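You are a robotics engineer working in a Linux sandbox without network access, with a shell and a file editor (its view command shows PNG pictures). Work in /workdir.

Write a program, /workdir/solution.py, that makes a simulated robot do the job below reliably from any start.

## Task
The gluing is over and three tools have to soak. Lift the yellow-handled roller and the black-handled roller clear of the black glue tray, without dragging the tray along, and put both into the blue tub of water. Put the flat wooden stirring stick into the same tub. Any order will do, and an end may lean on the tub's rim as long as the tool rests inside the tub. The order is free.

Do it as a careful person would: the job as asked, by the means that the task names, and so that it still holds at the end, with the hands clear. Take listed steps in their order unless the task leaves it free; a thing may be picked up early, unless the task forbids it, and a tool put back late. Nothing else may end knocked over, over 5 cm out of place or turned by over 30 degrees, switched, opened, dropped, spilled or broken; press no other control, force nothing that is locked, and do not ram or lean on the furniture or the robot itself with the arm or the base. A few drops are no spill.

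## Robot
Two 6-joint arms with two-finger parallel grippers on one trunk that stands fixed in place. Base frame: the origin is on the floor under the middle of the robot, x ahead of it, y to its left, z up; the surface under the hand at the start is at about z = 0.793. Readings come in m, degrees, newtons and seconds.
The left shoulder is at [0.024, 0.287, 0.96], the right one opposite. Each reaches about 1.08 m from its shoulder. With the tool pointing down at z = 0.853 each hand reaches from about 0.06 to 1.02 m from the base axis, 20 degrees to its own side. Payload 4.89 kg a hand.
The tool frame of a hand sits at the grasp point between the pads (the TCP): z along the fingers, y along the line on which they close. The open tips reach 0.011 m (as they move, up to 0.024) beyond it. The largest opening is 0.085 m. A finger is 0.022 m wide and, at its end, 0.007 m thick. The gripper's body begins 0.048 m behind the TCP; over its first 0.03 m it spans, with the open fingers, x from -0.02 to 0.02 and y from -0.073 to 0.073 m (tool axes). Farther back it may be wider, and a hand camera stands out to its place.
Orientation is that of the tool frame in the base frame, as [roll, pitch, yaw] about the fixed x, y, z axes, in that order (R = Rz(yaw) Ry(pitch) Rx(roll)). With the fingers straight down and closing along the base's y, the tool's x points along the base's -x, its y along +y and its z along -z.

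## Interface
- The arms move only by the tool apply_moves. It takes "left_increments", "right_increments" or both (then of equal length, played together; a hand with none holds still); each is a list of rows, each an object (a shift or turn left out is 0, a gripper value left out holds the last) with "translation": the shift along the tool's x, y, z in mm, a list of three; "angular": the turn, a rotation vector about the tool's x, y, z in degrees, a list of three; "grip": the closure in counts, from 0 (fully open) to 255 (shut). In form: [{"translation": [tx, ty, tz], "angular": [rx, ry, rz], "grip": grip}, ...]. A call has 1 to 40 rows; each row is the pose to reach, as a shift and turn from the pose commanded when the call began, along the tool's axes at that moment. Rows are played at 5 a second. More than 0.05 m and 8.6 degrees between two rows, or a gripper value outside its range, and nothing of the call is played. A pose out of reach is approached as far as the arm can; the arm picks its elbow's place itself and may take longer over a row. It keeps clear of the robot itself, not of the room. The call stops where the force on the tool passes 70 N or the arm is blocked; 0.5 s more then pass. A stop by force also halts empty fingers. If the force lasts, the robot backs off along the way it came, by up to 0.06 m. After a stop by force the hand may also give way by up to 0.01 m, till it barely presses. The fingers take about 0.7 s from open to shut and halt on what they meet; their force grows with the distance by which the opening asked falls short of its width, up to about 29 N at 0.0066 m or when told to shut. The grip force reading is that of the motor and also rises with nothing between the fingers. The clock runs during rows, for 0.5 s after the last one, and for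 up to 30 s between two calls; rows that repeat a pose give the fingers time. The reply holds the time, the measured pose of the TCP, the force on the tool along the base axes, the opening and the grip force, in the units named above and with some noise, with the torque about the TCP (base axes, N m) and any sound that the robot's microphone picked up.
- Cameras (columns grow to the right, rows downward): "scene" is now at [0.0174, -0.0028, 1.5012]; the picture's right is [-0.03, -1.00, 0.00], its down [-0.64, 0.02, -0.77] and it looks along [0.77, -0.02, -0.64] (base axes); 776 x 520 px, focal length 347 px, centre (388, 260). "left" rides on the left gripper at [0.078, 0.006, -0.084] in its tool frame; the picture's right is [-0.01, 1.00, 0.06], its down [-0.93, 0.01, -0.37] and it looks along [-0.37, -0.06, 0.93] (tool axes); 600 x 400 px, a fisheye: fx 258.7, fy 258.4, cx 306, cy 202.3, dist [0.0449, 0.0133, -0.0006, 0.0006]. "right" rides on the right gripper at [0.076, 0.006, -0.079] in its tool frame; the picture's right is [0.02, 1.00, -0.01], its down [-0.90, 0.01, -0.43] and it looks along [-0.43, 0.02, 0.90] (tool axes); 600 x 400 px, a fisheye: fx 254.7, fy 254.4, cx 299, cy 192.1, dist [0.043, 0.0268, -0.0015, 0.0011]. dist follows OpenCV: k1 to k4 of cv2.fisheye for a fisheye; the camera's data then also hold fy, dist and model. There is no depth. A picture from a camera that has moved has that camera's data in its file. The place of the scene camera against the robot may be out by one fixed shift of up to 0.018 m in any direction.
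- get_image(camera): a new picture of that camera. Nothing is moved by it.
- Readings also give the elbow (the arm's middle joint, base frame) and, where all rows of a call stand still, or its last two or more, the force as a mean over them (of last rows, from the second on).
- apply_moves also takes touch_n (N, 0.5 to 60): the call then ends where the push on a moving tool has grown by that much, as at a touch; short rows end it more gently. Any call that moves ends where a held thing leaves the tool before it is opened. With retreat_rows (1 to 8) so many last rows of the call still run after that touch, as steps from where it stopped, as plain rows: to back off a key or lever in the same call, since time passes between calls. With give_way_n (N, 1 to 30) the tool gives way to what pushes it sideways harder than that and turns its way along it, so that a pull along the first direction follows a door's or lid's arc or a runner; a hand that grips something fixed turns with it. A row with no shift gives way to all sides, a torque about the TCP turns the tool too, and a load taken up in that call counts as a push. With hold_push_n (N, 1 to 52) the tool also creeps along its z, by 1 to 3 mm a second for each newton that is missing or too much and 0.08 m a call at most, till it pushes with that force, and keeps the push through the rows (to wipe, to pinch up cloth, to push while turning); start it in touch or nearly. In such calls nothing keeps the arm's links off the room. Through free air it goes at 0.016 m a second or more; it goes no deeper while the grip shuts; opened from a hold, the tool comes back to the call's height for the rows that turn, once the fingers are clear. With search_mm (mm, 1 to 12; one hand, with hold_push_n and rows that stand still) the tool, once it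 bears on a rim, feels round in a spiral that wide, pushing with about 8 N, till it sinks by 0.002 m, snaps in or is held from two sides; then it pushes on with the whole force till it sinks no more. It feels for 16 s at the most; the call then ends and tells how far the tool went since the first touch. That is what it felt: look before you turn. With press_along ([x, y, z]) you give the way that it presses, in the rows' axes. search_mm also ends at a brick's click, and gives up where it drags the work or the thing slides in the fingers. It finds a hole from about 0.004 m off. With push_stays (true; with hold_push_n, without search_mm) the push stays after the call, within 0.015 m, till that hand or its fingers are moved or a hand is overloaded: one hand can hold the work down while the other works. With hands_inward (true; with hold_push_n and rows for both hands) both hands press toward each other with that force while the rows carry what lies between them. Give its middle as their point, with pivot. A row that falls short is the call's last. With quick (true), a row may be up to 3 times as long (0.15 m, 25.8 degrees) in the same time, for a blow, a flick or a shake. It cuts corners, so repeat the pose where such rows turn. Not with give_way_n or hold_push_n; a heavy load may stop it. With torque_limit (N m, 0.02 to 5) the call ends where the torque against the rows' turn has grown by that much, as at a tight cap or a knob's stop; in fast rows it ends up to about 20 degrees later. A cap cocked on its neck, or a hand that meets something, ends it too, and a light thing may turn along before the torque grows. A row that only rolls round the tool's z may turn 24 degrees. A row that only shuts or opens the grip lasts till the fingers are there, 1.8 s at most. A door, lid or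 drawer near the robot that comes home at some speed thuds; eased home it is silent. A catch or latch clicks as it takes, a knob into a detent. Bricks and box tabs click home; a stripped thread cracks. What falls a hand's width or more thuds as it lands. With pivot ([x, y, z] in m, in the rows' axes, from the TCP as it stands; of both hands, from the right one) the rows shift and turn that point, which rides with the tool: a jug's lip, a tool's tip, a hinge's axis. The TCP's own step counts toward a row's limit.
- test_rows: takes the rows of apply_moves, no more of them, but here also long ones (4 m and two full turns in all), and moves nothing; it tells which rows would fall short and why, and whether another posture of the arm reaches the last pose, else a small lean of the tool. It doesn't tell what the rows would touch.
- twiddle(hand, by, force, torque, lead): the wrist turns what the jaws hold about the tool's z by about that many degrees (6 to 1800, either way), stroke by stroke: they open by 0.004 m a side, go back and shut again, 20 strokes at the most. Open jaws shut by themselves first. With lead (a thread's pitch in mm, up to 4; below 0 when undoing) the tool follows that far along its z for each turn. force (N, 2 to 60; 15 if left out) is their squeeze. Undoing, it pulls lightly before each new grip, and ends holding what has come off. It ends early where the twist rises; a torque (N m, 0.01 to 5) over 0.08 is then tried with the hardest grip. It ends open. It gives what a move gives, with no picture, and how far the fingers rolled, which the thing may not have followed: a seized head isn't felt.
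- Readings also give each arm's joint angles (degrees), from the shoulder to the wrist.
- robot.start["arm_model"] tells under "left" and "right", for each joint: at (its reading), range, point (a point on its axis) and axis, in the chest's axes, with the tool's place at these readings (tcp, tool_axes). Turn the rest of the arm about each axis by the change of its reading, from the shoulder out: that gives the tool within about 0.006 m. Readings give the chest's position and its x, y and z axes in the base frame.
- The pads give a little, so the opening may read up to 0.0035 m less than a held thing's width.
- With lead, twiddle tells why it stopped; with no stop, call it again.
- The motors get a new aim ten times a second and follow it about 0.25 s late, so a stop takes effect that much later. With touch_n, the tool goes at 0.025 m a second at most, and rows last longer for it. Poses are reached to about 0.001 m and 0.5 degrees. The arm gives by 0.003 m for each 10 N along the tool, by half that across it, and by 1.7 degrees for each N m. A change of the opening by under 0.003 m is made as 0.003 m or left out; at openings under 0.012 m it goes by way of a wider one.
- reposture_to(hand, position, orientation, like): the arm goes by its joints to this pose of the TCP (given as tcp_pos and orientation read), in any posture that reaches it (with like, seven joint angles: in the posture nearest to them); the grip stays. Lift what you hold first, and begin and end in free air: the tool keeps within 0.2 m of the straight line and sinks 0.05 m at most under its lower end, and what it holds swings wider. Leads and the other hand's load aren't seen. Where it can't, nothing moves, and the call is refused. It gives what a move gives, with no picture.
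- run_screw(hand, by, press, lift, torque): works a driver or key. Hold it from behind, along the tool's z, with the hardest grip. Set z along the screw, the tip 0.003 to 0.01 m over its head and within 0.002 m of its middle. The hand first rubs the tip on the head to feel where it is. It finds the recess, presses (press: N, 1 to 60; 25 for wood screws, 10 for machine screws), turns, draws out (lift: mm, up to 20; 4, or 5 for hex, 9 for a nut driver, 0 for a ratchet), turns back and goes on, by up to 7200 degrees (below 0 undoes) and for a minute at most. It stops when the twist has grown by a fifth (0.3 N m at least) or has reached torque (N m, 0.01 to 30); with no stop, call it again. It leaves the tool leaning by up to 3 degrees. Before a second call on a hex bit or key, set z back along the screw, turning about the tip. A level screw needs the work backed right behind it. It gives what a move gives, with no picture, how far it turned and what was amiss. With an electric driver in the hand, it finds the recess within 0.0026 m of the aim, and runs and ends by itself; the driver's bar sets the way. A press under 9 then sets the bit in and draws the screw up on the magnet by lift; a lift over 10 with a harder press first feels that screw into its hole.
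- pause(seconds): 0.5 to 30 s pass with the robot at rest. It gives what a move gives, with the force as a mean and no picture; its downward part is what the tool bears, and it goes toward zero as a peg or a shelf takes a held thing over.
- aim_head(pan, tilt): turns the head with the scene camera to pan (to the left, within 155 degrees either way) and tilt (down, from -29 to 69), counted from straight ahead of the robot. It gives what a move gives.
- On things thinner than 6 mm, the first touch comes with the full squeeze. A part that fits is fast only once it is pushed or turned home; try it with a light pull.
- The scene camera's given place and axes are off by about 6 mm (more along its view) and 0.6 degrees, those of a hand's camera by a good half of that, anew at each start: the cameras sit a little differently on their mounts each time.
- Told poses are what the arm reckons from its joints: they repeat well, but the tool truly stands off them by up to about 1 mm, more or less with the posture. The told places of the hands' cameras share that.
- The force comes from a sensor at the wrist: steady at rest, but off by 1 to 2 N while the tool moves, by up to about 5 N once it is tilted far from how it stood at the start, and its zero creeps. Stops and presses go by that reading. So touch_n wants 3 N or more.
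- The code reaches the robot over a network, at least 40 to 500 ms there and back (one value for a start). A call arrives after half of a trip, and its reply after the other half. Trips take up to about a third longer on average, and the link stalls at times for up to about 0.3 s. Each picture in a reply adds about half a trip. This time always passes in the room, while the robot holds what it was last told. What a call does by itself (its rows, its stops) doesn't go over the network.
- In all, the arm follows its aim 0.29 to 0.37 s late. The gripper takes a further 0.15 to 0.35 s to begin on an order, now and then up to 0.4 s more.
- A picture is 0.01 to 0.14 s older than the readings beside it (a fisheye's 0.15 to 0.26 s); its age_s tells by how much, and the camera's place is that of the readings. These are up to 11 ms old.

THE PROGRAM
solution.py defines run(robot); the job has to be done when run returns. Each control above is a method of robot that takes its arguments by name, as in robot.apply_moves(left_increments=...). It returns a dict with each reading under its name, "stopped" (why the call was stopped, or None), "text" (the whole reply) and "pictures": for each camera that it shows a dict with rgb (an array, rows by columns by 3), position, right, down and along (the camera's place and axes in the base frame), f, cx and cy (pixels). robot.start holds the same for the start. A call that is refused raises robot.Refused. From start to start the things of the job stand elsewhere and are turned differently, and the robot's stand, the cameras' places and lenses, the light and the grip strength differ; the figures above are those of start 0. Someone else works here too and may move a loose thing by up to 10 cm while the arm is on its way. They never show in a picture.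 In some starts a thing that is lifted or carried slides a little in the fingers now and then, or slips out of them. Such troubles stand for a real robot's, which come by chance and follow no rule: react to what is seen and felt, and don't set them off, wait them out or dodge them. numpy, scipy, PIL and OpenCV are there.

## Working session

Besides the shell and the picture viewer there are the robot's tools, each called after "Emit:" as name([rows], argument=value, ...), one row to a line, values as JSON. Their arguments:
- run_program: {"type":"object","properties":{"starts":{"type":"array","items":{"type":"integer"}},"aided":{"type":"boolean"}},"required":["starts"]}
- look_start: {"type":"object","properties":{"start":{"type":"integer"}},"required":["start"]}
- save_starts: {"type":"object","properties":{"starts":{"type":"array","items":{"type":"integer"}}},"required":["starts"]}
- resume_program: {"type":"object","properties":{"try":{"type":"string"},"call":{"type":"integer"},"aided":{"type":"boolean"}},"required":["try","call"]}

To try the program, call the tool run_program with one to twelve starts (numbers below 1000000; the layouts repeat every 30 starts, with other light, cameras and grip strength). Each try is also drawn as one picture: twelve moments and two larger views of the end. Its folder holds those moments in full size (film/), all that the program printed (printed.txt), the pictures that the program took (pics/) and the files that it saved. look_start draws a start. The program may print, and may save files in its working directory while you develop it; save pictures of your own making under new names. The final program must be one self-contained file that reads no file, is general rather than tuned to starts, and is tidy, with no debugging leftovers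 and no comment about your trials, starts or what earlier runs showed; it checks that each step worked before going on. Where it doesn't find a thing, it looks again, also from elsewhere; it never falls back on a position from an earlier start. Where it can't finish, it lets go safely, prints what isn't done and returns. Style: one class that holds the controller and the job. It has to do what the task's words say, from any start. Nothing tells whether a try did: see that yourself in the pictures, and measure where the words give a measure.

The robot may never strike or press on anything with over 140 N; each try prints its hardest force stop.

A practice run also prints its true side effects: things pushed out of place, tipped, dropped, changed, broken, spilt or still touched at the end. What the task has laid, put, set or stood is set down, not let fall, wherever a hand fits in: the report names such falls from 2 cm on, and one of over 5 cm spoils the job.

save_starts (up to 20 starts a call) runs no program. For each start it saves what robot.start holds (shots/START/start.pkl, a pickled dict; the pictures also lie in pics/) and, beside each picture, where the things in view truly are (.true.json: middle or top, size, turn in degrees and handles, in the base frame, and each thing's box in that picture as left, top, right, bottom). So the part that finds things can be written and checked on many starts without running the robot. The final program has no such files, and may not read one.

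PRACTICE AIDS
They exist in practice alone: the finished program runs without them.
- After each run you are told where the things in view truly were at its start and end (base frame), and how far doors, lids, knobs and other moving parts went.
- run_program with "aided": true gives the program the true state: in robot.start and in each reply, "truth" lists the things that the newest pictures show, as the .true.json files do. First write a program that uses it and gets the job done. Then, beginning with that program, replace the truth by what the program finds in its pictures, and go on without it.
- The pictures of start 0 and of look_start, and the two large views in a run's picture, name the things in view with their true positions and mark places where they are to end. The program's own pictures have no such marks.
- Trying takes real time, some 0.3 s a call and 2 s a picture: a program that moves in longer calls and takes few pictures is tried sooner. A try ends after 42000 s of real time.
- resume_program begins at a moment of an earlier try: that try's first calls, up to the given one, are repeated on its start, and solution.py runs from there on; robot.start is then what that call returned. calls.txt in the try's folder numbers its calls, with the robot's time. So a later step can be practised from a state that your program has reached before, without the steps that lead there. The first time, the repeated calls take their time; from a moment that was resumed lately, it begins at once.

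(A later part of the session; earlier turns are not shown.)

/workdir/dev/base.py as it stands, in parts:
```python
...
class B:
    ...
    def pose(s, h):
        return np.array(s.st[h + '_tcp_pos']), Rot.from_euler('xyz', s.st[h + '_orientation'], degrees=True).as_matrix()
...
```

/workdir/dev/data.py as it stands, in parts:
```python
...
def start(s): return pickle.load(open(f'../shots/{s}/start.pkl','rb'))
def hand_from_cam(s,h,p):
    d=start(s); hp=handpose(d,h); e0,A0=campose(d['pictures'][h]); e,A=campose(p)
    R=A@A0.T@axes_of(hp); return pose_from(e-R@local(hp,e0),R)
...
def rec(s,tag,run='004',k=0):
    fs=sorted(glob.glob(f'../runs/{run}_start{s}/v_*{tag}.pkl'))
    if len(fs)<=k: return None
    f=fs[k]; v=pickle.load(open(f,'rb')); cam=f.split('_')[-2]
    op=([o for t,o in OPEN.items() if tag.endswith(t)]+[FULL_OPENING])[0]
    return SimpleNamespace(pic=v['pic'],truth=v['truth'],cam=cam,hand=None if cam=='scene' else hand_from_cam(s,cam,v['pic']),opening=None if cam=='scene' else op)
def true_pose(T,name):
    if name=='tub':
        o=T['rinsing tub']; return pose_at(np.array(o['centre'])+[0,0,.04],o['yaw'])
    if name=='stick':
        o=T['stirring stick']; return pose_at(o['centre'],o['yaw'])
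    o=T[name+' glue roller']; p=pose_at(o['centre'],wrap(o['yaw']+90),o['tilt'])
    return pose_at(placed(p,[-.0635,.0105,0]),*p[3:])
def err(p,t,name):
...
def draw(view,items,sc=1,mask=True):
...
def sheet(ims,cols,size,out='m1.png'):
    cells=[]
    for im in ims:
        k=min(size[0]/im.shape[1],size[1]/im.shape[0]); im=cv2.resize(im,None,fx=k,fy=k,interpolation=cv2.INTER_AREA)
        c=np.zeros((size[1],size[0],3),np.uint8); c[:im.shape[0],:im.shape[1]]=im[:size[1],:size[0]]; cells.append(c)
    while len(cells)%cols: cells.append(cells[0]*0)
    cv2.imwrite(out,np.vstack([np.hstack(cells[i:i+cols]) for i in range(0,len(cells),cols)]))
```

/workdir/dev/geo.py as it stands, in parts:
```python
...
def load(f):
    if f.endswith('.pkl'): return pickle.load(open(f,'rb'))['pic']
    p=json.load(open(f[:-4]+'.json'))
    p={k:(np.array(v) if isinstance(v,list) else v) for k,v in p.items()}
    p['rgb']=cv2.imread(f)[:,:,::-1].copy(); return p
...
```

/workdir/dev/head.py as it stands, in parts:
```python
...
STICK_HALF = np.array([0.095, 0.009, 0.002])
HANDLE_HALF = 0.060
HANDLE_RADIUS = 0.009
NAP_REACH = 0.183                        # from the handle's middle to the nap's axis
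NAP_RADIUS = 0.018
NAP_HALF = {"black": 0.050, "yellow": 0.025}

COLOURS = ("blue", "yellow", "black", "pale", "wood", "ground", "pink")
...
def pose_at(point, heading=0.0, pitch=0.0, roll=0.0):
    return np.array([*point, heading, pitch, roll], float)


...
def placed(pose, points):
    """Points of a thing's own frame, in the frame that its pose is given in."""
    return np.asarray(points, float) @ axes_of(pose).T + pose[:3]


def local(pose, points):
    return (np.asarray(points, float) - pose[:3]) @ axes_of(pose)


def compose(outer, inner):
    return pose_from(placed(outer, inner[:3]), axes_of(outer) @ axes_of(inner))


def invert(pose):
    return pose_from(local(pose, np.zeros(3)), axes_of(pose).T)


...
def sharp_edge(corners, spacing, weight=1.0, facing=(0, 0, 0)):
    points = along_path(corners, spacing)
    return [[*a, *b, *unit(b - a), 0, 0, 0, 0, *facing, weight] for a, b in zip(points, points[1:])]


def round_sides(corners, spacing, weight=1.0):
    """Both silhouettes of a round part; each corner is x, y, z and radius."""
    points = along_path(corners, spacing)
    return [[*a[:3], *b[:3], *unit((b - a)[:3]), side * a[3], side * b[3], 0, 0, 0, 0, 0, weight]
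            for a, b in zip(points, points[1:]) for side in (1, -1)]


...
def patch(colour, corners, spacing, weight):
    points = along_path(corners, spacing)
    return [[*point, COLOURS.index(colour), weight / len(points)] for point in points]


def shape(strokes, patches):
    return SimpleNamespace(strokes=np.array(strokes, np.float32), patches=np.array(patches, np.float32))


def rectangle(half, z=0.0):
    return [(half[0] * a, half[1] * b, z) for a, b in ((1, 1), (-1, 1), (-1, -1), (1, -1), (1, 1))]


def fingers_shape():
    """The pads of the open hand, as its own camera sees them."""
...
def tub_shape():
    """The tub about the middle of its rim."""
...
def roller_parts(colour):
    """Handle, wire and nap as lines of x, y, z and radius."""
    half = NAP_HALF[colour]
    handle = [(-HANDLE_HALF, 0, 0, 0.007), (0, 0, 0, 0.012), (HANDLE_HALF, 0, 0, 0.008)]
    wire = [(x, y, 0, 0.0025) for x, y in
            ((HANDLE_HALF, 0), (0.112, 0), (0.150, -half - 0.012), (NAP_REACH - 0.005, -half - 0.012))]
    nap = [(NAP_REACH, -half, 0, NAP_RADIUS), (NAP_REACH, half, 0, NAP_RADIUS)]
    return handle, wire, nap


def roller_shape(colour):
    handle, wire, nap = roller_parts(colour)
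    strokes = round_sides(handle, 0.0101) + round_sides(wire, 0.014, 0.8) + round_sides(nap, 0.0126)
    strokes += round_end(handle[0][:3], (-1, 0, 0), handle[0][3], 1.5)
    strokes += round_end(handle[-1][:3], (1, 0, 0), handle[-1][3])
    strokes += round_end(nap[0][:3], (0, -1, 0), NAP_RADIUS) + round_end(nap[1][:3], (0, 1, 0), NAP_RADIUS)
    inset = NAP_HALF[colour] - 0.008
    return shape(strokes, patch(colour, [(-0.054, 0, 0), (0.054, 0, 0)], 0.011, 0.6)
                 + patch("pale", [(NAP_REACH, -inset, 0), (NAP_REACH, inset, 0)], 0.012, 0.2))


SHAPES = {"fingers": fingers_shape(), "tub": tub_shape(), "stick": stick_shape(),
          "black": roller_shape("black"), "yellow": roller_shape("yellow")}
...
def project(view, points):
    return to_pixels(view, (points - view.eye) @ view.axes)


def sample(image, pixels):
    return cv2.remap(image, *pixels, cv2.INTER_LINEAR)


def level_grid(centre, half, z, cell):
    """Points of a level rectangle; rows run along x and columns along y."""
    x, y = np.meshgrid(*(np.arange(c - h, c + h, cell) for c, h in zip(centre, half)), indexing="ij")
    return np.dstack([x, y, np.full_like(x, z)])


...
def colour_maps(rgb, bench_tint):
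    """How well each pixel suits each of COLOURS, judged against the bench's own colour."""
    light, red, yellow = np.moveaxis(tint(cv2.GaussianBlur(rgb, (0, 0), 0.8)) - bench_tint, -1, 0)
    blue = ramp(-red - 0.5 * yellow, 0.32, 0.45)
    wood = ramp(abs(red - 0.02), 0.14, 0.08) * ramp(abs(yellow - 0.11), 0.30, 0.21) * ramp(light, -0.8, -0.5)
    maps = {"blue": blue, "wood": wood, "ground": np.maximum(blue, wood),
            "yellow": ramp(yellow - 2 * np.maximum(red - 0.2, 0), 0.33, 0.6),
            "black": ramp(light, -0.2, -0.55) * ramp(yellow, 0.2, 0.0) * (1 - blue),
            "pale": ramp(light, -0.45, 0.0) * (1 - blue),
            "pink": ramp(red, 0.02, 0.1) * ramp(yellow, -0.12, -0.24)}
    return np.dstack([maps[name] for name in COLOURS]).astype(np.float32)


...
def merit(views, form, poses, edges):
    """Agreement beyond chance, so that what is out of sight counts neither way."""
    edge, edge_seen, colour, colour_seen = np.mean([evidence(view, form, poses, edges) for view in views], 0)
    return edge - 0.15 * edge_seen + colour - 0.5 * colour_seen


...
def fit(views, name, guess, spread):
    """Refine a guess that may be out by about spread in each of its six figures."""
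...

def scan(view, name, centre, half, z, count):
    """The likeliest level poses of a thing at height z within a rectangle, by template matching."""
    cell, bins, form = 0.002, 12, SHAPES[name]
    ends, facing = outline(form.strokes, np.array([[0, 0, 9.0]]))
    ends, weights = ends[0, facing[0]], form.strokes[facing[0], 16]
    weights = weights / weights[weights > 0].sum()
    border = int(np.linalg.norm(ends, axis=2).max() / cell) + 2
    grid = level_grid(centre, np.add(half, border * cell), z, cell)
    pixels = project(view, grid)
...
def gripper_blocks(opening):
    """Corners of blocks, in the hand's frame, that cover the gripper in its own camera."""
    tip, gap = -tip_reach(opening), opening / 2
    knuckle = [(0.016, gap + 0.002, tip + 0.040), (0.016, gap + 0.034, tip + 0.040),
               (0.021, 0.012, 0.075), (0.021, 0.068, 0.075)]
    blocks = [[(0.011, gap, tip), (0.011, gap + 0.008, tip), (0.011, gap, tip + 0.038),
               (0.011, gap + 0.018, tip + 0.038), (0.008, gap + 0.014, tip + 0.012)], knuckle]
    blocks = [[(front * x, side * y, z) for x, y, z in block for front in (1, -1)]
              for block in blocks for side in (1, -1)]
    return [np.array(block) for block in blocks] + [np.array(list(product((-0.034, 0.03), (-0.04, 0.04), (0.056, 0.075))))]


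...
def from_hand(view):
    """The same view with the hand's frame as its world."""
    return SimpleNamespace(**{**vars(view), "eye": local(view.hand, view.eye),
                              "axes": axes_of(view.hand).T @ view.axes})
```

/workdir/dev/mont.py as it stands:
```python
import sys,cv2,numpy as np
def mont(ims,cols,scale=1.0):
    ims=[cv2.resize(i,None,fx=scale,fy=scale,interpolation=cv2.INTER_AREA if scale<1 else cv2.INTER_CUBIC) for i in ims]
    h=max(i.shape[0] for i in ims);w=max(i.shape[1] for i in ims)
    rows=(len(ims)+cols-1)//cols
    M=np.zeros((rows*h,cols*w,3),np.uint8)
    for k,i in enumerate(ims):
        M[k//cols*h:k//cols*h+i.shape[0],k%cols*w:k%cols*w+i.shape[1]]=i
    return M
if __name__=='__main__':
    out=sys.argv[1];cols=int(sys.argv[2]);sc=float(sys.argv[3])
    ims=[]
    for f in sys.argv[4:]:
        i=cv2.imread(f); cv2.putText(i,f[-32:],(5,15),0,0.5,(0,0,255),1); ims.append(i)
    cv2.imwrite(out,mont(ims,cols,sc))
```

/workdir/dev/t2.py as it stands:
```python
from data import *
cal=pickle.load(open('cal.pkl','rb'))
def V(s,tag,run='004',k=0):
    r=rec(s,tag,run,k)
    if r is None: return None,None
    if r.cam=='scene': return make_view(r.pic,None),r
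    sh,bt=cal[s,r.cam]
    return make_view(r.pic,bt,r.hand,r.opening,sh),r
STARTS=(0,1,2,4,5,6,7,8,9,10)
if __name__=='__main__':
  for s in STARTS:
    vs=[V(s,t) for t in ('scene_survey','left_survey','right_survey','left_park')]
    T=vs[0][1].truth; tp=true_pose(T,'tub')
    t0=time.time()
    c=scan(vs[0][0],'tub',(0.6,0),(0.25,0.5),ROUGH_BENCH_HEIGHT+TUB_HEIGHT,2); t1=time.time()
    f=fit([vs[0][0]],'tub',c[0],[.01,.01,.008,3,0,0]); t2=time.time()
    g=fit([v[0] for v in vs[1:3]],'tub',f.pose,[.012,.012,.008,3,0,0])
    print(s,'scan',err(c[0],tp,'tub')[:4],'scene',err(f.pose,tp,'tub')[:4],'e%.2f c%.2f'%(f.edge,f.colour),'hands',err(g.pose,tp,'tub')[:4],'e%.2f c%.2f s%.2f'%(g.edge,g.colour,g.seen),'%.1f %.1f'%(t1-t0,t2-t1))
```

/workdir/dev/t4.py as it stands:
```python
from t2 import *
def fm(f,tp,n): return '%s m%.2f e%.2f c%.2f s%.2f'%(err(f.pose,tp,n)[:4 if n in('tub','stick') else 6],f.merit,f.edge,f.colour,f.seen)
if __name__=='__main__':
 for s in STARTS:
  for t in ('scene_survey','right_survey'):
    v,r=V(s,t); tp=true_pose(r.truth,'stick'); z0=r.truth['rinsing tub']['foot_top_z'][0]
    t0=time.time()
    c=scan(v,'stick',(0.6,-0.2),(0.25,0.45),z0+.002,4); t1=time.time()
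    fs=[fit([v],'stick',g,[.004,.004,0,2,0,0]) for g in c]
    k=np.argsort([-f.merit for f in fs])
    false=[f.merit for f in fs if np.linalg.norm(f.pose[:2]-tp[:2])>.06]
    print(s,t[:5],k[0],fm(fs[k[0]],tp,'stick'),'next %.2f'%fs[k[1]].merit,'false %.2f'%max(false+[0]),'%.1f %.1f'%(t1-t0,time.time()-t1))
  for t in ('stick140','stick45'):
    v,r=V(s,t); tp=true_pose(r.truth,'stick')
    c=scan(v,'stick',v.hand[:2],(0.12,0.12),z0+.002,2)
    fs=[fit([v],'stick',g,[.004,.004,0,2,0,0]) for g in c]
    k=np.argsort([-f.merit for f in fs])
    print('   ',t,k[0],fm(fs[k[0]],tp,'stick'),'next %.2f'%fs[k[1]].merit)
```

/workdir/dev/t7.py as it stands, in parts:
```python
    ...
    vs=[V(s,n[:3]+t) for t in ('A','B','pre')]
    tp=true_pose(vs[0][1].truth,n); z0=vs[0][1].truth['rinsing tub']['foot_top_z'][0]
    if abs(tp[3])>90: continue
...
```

```bash
cd /workdir/dev; python3 - <<'E'
import re
s=open('head.py').read()
s=s.replace('HANDLE_HALF = 0.060','HANDLE_HALF = 0.058').replace('NAP_REACH = 0.183 ','NAP_REACH = 0.187 ').replace('NAP_RADIUS = 0.018','NAP_RADIUS = 0.017').replace('{"black": 0.050, "yellow": 0.025}','{"black": 0.049, "yellow": 0.024}')
s=s.replace('(x, y, 0, 0.0025)','(x, y, 0, 0.002)').replace('(0.150, -half - 0.012), (NAP_REACH - 0.005, -half - 0.012)','(0.152, -half - 0.013), (NAP_REACH - 0.005, -half - 0.013)')
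s=s.replace('round_sides(handle, 0.0101)','round_sides(handle, 0.01)').replace('round_sides(nap, 0.0126)','round_sides(nap, 0.0125)').replace('[(-0.054, 0, 0), (0.054, 0, 0)]','[(-0.052, 0, 0), (0.052, 0, 0)]')
s=s.replace('0), 0.33, 0.6)','0), 0.28, 0.48)')
open('head.py','w').write(s)
E
sed -i 's/\[-.0635,.0105,0\]/[-.0667,.0108,0]/' data.py
cat >> data.py <<'E'
def shot_truth(s):
    T={}
    for f in glob.glob(f'../shots/{s}/pics/*.true.json'):
        d=json.load(open(f)); d=d['things'] if isinstance(d,dict) else d
        for o in d:
            if o['name'] not in T or np.hypot(*o['centre'][:2])<np.hypot(*T[o['name']]['centre'][:2]): T[o['name']]=o
    return T
E
cat > t9.py <<'E'
from data import *
ims=[]
for s in range(20):
    T=shot_truth(s); b=T['plain gift box']
    if s<20: print(s,b['size'],b['yaw'],b['tilt'],end=' | ')
    im=np.full((300,440,3),255,np.uint8)
    px=lambda P:np.int32([(220-p[1]*330,300-(p[0]-.28)*330) for p in P])
    for n,o in T.items():
        if 'size' not in o: continue
        h=o['foot_top_z'][1]-T['rinsing tub']['foot_top_z'][0]
        col={'rinsing tub':(255,0,0),'stirring stick':(0,128,0),'plain gift box':(255,0,255),'yellow glue roller':(0,180,220),'black glue roller':(0,0,0)}.get(n,(0,0,255) if h>.03 else (190,190,190))
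        cv2.polylines(im,[px(placed(pose_at(o['centre'],o['yaw']),rectangle(np.array(o['size'])/2)))],False,col,1,cv2.LINE_AA)
    cv2.putText(im,str(s),(5,290),0,.6,(0,0,0)); cv2.rectangle(im,(0,0),(439,299),(0,0,0)); ims.append(im)
sheet(ims,4,(440,300))
print(sorted(T))
E
python3 t9.py
```

```text
Traceback (most recent call last):
  File "/workdir/dev/t9.py", line 4, in <module>
    T=shot_truth(s); b=T['plain gift box']
                       ~^^^^^^^^^^^^^^^^^^
KeyError: 'plain gift box'
```

View /workdir/dev/m1.png

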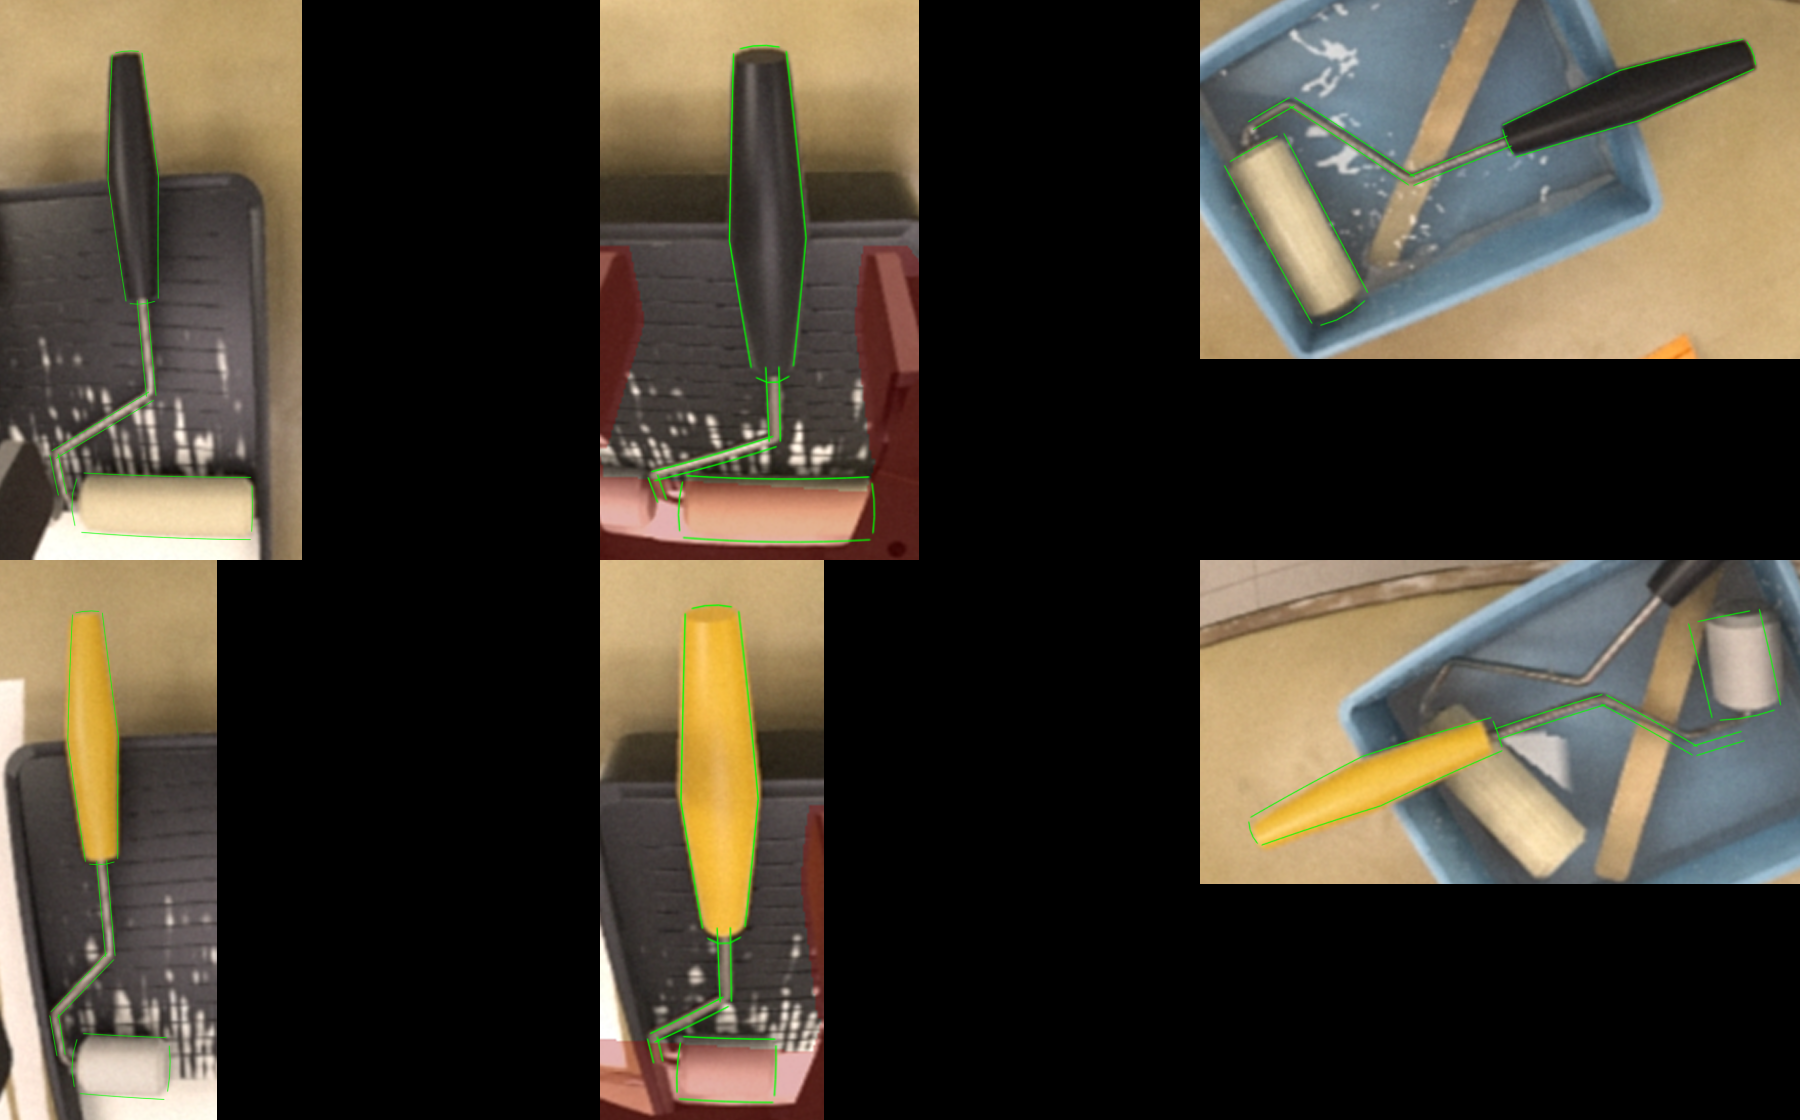

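```bash
cd /workdir/dev; cat > t9.py <<'E'
from data import *
for s in (0,1,2,4,5,6,7,8,9,10):
    T=rec(s,'stick140').truth; b=T.get('plain gift box'); t=T['rinsing tub']
    print(s,b and (b['centre'],b['size'],b['yaw']),t['centre'],t['yaw'])
ims=[]
for s in range(20):
    d=start(s); im=d['pictures']['scene']['rgb'][130:400,150:650,::-1].copy(); cv2.putText(im,str(s),(5,260),0,.7,(0,0,255),2); ims.append(im)
sheet(ims,4,(450,243))
E
python3 t9.py
```

```text
0 ([0.912, -0.316, 0.929], [0.272, 0.268, 0.272], -100.0) [0.601, -0.088, 0.833] -160.0
1 ([0.877, -0.234, 0.939], [0.272, 0.268, 0.272], -91.0) [0.557, 0.142, 0.843] 86.0
2 ([0.922, -0.257, 0.926], [0.272, 0.268, 0.272], -102.0) [0.579, -0.023, 0.83] -120.0
4 ([0.902, -0.272, 0.936], [0.272, 0.268, 0.272], -93.0) [0.546, -0.203, 0.84] -66.0
5 ([0.851, -0.264, 0.928], [0.272, 0.268, 0.272], -90.0) [0.494, 0.077, 0.832] -98.0
6 ([0.799, -0.373, 0.936], [0.272, 0.268, 0.272], -94.0) [0.512, 0.06, 0.84] -122.0
7 ([0.869, -0.261, 0.943], [0.272, 0.268, 0.272], -94.0) [0.524, 0.011, 0.847] -89.0
8 ([0.89, -0.235, 0.932], [0.272, 0.268, 0.272], -90.0) [0.576, 0.216, 0.836] -179.0
9 ([0.905, -0.202, 0.934], [0.272, 0.268, 0.272], -87.0) [0.535, 0.229, 0.838] 23.0
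10 ([0.941, -0.165, 0.938], [0.272, 0.268, 0.272], -83.0) [0.561, 0.12, 0.842] 39.0
```

View /workdir/dev/m1.png

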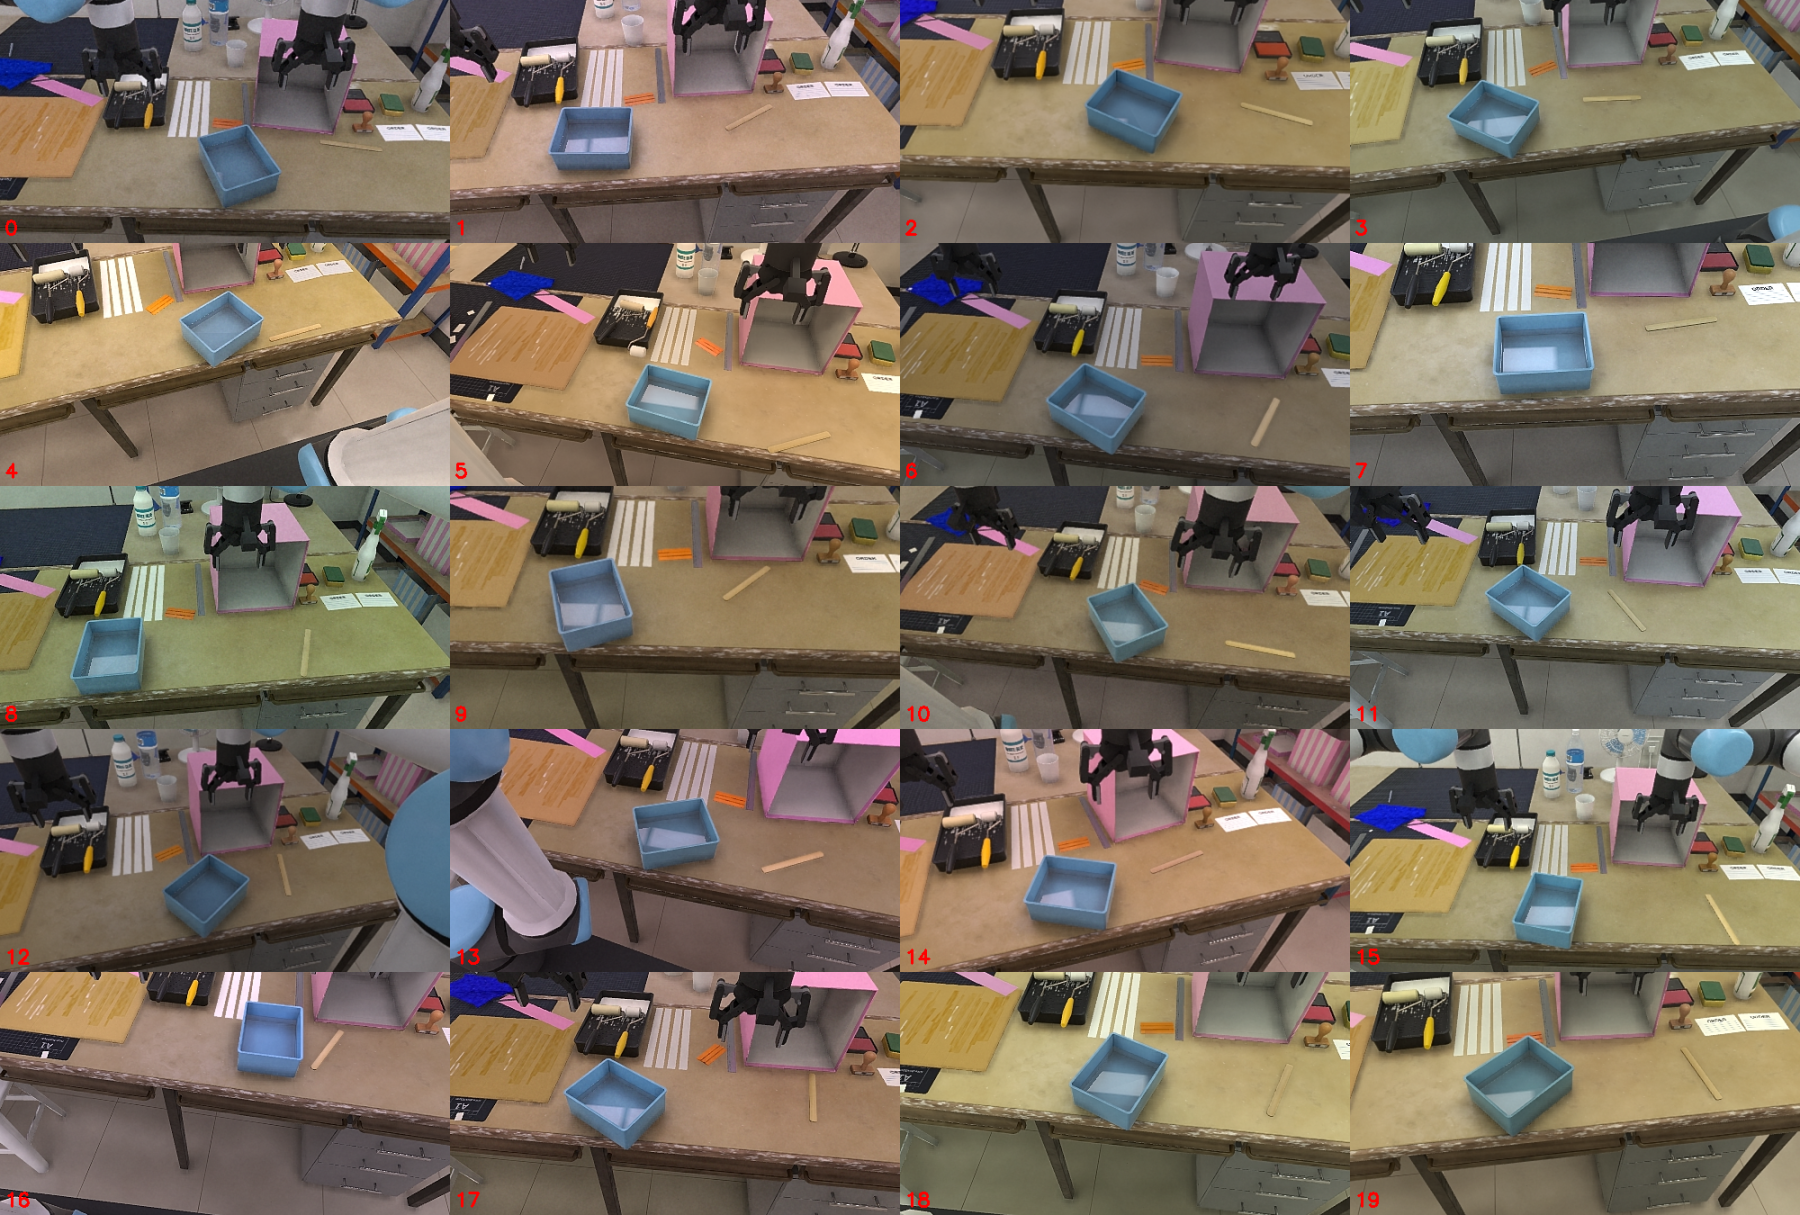

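```bash
cd /workdir/dev; python3 - <<'E'
s=open('head.py').read()
s=s.replace('''NAP_HALF = {"black": 0.049, "yellow": 0.024}
''','''NAP_HALF = {"black": 0.049, "yellow": 0.024}
BOX_HALF = np.array([0.134, 0.136, 0.136])      # the pink gift box
''')
s=s.replace('''SHAPES = {"fingers": fingers_shape(), "tub": tub_shape(), "stick"''','''def box_shape():
    """The gift box about its middle, with its open side at the back."""
    depth, width, height = BOX_HALF
    mouth = [(-depth, y, z) for y, z, _ in rectangle((width, height))]
    strokes = sharp_edge(mouth, 0.02) + sharp_edge(rectangle((depth, width), height), 0.03)
    for side in (1, -1):
        strokes += sharp_edge([(-depth, side * width, -height), (depth, side * width, -height),
                               (depth, side * width, height)], 0.03, facing=(0, side, 0))
    return shape(strokes, patch("pink", rectangle(BOX_HALF - 0.015, height), 0.04, 0.4)
                 + patch("pink", [(-depth, -0.12, 0.003 - height), (-depth, 0.12, 0.003 - height)], 0.02, 0.2))


SHAPES = {"fingers": fingers_shape(), "box": box_shape(), "tub": tub_shape(), "stick"''')
s=s.replace('''def scan(view''','''def best_of(views, name, poses, count):
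    """The likeliest of many poses."""
    values = np.concatenate([merit(views, SHAPES[name], part, "wide")
                             for part in np.array_split(poses, len(poses) // 2000 + 1)])
    return poses[np.argsort(-values)[:count]]


def scan(view''')
s=s.replace('product((-0.034, 0.03), (-0.04, 0.04), (0.056, 0.075))','product((-0.024, 0.03), (-0.04, 0.04), (0.054, 0.075))')
open('head.py','w').write(s)
E
cat > t10.py <<'E'
from t4 import *
ims=[]
for s in STARTS:
    v,r=V(s,'scene_survey'); w,_=V(s,'right_survey'); T=rec(s,'stick140').truth; b=T['plain gift box']; tp=pose_at(b['centre'],b['yaw']+90)
    tt=true_pose(T,'tub'); f=fit([v],'tub',tt,[.012,.012,.01,2,0,0]); v.eye+=tt[:3]-f.pose[:3]
    z0=tt[2]-.08; t0=time.time()
    P=np.array([pose_at((x,y,z0+.136),h) for x,y,h in product(np.arange(.65,1.1,.015),np.arange(-.6,.2,.015),range(-24,25,6))])
    c=best_of([v],'box',P,3)
    fs=[fit([v,w],'box',g,[.01,.01,0,3,0,0]) for g in c]; f=max(fs,key=lambda f:f.merit)
    print(s,fm(f,tp,'tub'),'%.1f'%(time.time()-t0),end=' ');g=fit([v],'box',c[0],[.01,.01,0,3,0,0]); print(fm(g,tp,'tub'))
    if s in (0,6): ims+=[draw(v,[('box',f.pose)]),draw(w,[('box',f.pose)])]
    G=level_grid((.6,-.2),(.35,.5),z0,.005)
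    B=[sample(x.colours[COLOURS.index('wood')]*x.valid,project(x,G)) for x in (v,w)]
    ims.append((np.dstack([B[0],B[1],B[1]])*255).astype(np.uint8)[::-1,::-1])
sheet(ims,4,(450,310))
E
python3 t10.py
cat > t11.py <<'E'
from t4 import *
print('in hand rollers: est x z pitch roll | true')
for s in STARTS:
  for n in ('black','yellow'):
    out=[]
    for t in ('held','tub'):
        v,r=V(s,'left_'+n[:3]+t)
        if v is None: continue
        tp=compose(invert(v.hand),true_pose(r.truth,n))
        flip=abs(tp[3])>90
        g=pose_at((-.012 if flip else .012,0,-.006),180*flip,2)
        f=fit([from_hand(v)],n,g,[.004,.001,.004,1,6,4])
        out.append('%s|%s e%.2f c%.2f s%.2f'%((f.pose*[1e3,1e3,1e3,1,1,1])[[0,2,4,5]],(tp*[1e3,1e3,1e3,1,1,1])[[0,2,4]],f.edge,f.colour,f.seen))
    print(s,n[:3],*out)
print('stick')
for run,s in (('006',1),('006',5),('006',8),('007',0),('007',1)):
  for k in range(5):
    v,r=V(s,'seated',run,k)
    if v is None: continue
    o=r.truth['stirring stick']
    f=fit([from_hand(v)],'stick',pose_at((0,0,-.014)),[.005,.001,.005,1,6,0])
    print(s,(f.pose*[1e3,1e3,1e3,1,1,1])[[0,2,4]],local(v.hand,o['centre'])[[0,2]]*1000,o['tilt'],'e%.2f c%.2f s%.2f'%(f.edge,f.colour,f.seen))
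E
python3 t11.py
```

```text
0 [ 6.6 -2.6 -0.   0.7] m0.46 e0.73 c0.86 s0.54 0.7 [ 7.5 -3.1 -0.   0.9] m0.68 e0.71 c0.83 s0.86
1 [11.3 -6.7  0.   0.1] m0.48 e0.75 c0.90 s0.53 0.7 [11.4 -5.8  0.   0.7] m0.73 e0.72 c0.91 s0.86
2 [ 9.  -3.4 -0.  -0.2] m0.49 e0.79 c0.93 s0.50 0.7 [16.2  2.  -0.   3.6] m0.76 e0.72 c0.95 s0.86
4 [ 9.7 -3.3 -0.  -0.1] m0.51 e0.78 c0.95 s0.52 0.7 [ 8.7 -3.  -0.  -0.5] m0.81 e0.78 c0.94 s0.86
5 [ 5.3 -5.3 -0.  -0.1] m0.49 e0.74 c0.92 s0.55 0.7 [ 5.2 -6.4 -0.   0.1] m0.81 e0.82 c0.89 s0.86
6 [ 2.8 -1.4 -0.   0.8] m0.55 e0.81 c0.78 s0.64 0.8 [ 6.3 -2.6 -0.   0.6] m0.71 e0.77 c0.79 s0.86
7 [ 7.4 -2.6 -0.   0.2] m0.54 e0.81 c0.94 s0.55 0.8 [ 7.7 -2.2 -0.   0.3] m0.82 e0.81 c0.92 s0.86
8 [-1.  -1.1 -0.   0.3] m0.57 e0.85 c0.96 s0.56 0.8 [-1.1 -1.7 -0.   0.4] m0.85 e0.83 c0.95 s0.86
9 [-1.  -1.3 -0.   0.7] m0.45 e0.66 c0.93 s0.55 0.7 [-8.5 -1.6 -0.   0.1] m0.76 e0.75 c0.91 s0.86
10 [12.9 -4.1  0.  -0.6] m0.51 e0.85 c0.91 s0.52 0.7 [16.6 -3.8  0.   0.4] m0.92 e0.87 c0.99 s0.86
in hand rollers: est x z pitch roll | true
0 bla [ 13.  -10.2   1.7   1.1]|[11.5 -7.1  2.1] e0.99 c1.00 s0.22 [ 12.8 -10.    1.7   0.3]|[12.1 -7.   1.9] e0.99 c1.00 s0.22
0 yel [13.  -9.9  1.1  0.5]|[12.6 -6.3  2.7] e0.99 c0.82 s0.26 [ 13.5 -11.    1.2   0.2]|[11.6 -8.1  2. ] e0.99 c1.00 s0.26
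1 bla [ 14.4 -10.6  -3.1  -0.4]|[11.6 -7.   1.9] e0.96 c0.97 s0.22 [ 14.7 -11.6  -2.6  -0.6]|[11.4 -6.4  1.8] e0.97 c1.00 s0.22
1 yel [ 8.9 -5.9 -0.   0.1]|[11.5 -6.6  2.1] e0.94 c0.82 s0.28 [ 13.7 -10.1  -2.6  -1.6]|[11.3 -7.   2.3] e0.97 c1.00 s0.26
2 bla [12.  -7.4  1.9 -0.8]|[12.4 -7.2  2.2] e0.79 c1.00 s0.31 [12.6 -8.6  1.8 -0.1]|[13.  -7.   2.1] e0.86 c1.00 s0.31
2 yel [11.1 -6.6  2.1 -0.4]|[12.2 -6.8  2. ] e0.90 c0.82 s0.36 [11.9 -7.6  1.6  0.3]|[11.7 -7.   1.7] e0.86 c1.00 s0.37
4 bla [ 12.1 -13.3  -3.   -0.8]|[13.  -8.3  1.8] e0.77 c1.00 s0.31 [11.8 -8.5 10.1  1.9]|[12.6 -8.4  9.4] e0.76 c1.00 s0.43
4 yel [13.  -9.5  4.8  0.1]|[12.2 -8.4  5.9] e0.87 c0.75 s0.35 [12.  -6.6  7.3  0.5]|[12.7 -7.8  7.3] e0.82 c1.00 s0.36
5 bla [ 13.6 -17.5   2.4  -0.1]|[ 13.2 -15.3   2.8] e0.90 c1.00 s0.33 [ 13.  -16.4  10.7   0.5]|[ 13.7 -14.8  10.7] e0.75 c1.00 s0.44
5 yel [-11.9 -12.4   3.2   0.6]|[-11.9  -6.9   2.1] e0.96 c0.88 s0.44 [-11.6 -12.1   3.    1. ]|[-12.1  -7.7   2. ] e0.89 c0.85 s0.45
6 bla [10.3 -8.8  3.3 -1.1]|[11.9 -6.2  2.2] e0.87 c1.00 s0.22 [13.1 -7.8  6.7  0.5]|[11.3 -6.9  7.9] e0.95 c1.00 s0.21
6 yel [ 9.5 -3.   8.7  0.2]|[11.3 -8.9  4.3] e0.98 c1.00 s0.25 [10.9 -5.4  7.2 -0.1]|[12.2 -8.6  4.3] e0.98 c1.00 s0.25
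7 bla [ 13.4 -11.9  -0.2   0.1]|[11.7 -8.2  2. ] e0.81 c1.00 s0.30 [12.8 -9.9  3.9  1. ]|[11.5 -9.3  4.2] e0.85 c1.00 s0.29
7 yel [ 12.9 -14.4   3.1  -0.1]|[ 13.  -14.4   2.8] e0.90 c0.91 s0.38 [ 13.1 -14.7   4.4   0. ]|[ 13.5 -15.8   3.5] e0.84 c1.00 s0.40
8 bla [ 13.  -12.1   4.3  -0.8]|[12.3 -6.2  2.3] e0.94 c1.00 s0.22 [ 13.1 -12.2   4.3   0.1]|[11.9 -6.5  2. ] e0.92 c1.00 s0.22
8 yel [ 12.2 -11.9   3.8  -0.3]|[12.1 -7.6  2. ] e0.97 c0.82 s0.28 [ 12.  -11.6   4.    0.1]|[11.9 -5.9  4.7] e0.90 c1.00 s0.28
9 bla [11.5 -8.1  8.3 -0.6]|[13.3 -8.6  2.2] e0.93 c1.00 s0.20 [11.9 -8.9  7.9 -0.5]|[13.8 -8.1  1.8] e0.96 c1.00 s0.20
9 yel [ 8.8 -9.8  8.6 -0.3]|[11.9 -6.7  2.1] e0.67 c0.97 s0.27 [11.7 -5.2 11.3 -0.5]|[12.1 -6.9 11.1] e0.96 c1.00 s0.25
10 bla [ 14.1 -12.3   1.2   0.4]|[10.8 -8.   2.1] e0.97 c1.00 s0.23 [ 14.1 -12.3   1.2  -0.4]|[12.  -7.8  2.1] e0.98 c1.00 s0.23
10 yel [ 8.7 -6.7  3.2 -0.2]|[10.7 -5.9  2.2] e0.88 c0.86 s0.28 [10.3 -3.7  7.4 -1.6]|[11.8 -6.   1.9] e0.97 c1.00 s0.24
stick
1 [ -0.4 -26.3  -2.3] [ -0.  -19.8] 3 e0.96 c1.00 s0.72
1 [ -0.7 -25.3  -4.4] [ -0.3 -19.9] 5 e0.95 c1.00 s0.68
1 [  0.1 -22.7  -2.6] [ -0.2 -20.1] 4 e0.96 c0.99 s0.65
1 [ -1.  -25.1  -3.4] [ -0.5 -20.3] 5 e0.94 c0.99 s0.68
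5 [ -3.3 -26.5  -1.3] [ -0.9 -19.4] 5 e0.82 c0.99 s0.65
5 [ -4.8 -22.9  -5.1] [ -1.2 -19.8] 6 e0.87 c1.00 s0.59
5 [ -8.3 -26.2  -4.4] [ -0.6 -18.9] 5 e0.87 c0.98 s0.67
5 [ -2.3 -24.7  -3.4] [ -0.8 -19.8] 6 e0.83 c0.98 s0.64
8 [ -0.3 -26.6  -1.9] [ -0.6 -20. ] 5 e0.94 c1.00 s0.71
8 [ -0.6 -26.2  -1.8] [ -1.1 -19.8] 6 e0.90 c1.00 s0.71
8 [  0.2 -27.3  -2.1] [ -0.2 -19.4] 5 e0.94 c1.00 s0.72
8 [  0.7 -28.   -2.5] [  0.3 -19.9] 6 e0.91 c1.00 s0.72
0 [  0.9 -18.6   6.1] [  0.3 -16.4] 8 e0.94 c1.00 s0.76
0 [ -0.8 -14.7  16.4] [ -0.8 -14.7] 17 e0.92 c1.00 s0.67
0 [ -0.3 -14.   15.5] [  0.2 -13.3] 16 e0.94 c1.00 s0.69
0 [  0.1 -18.8   2.8] [ -0.7 -17.3] 4 e0.93 c1.00 s0.76
0 [ -1.5 -20.6 -21.5] [ -1.1 -16.4] 19 e0.96 c1.00 s0.61
1 [  0.2 -21.4   7.9] [  0.6 -16.8] 5 e0.94 c1.00 s0.73
1 [  0.3 -15.9  13.5] [ -0.  -14.3] 12 e0.92 c1.00 s0.77
1 [ -0.4 -16.9  16.2] [  0.2 -15.1] 16 e0.94 c1.00 s0.77
1 [  0.2 -23.2   5.6] [  0.4 -19.3] 1 e0.94 c1.00 s0.73
1 [ -1.1 -21.7 -20.6] [  0.  -15.4] 21 e0.94 c0.99 s0.60
```

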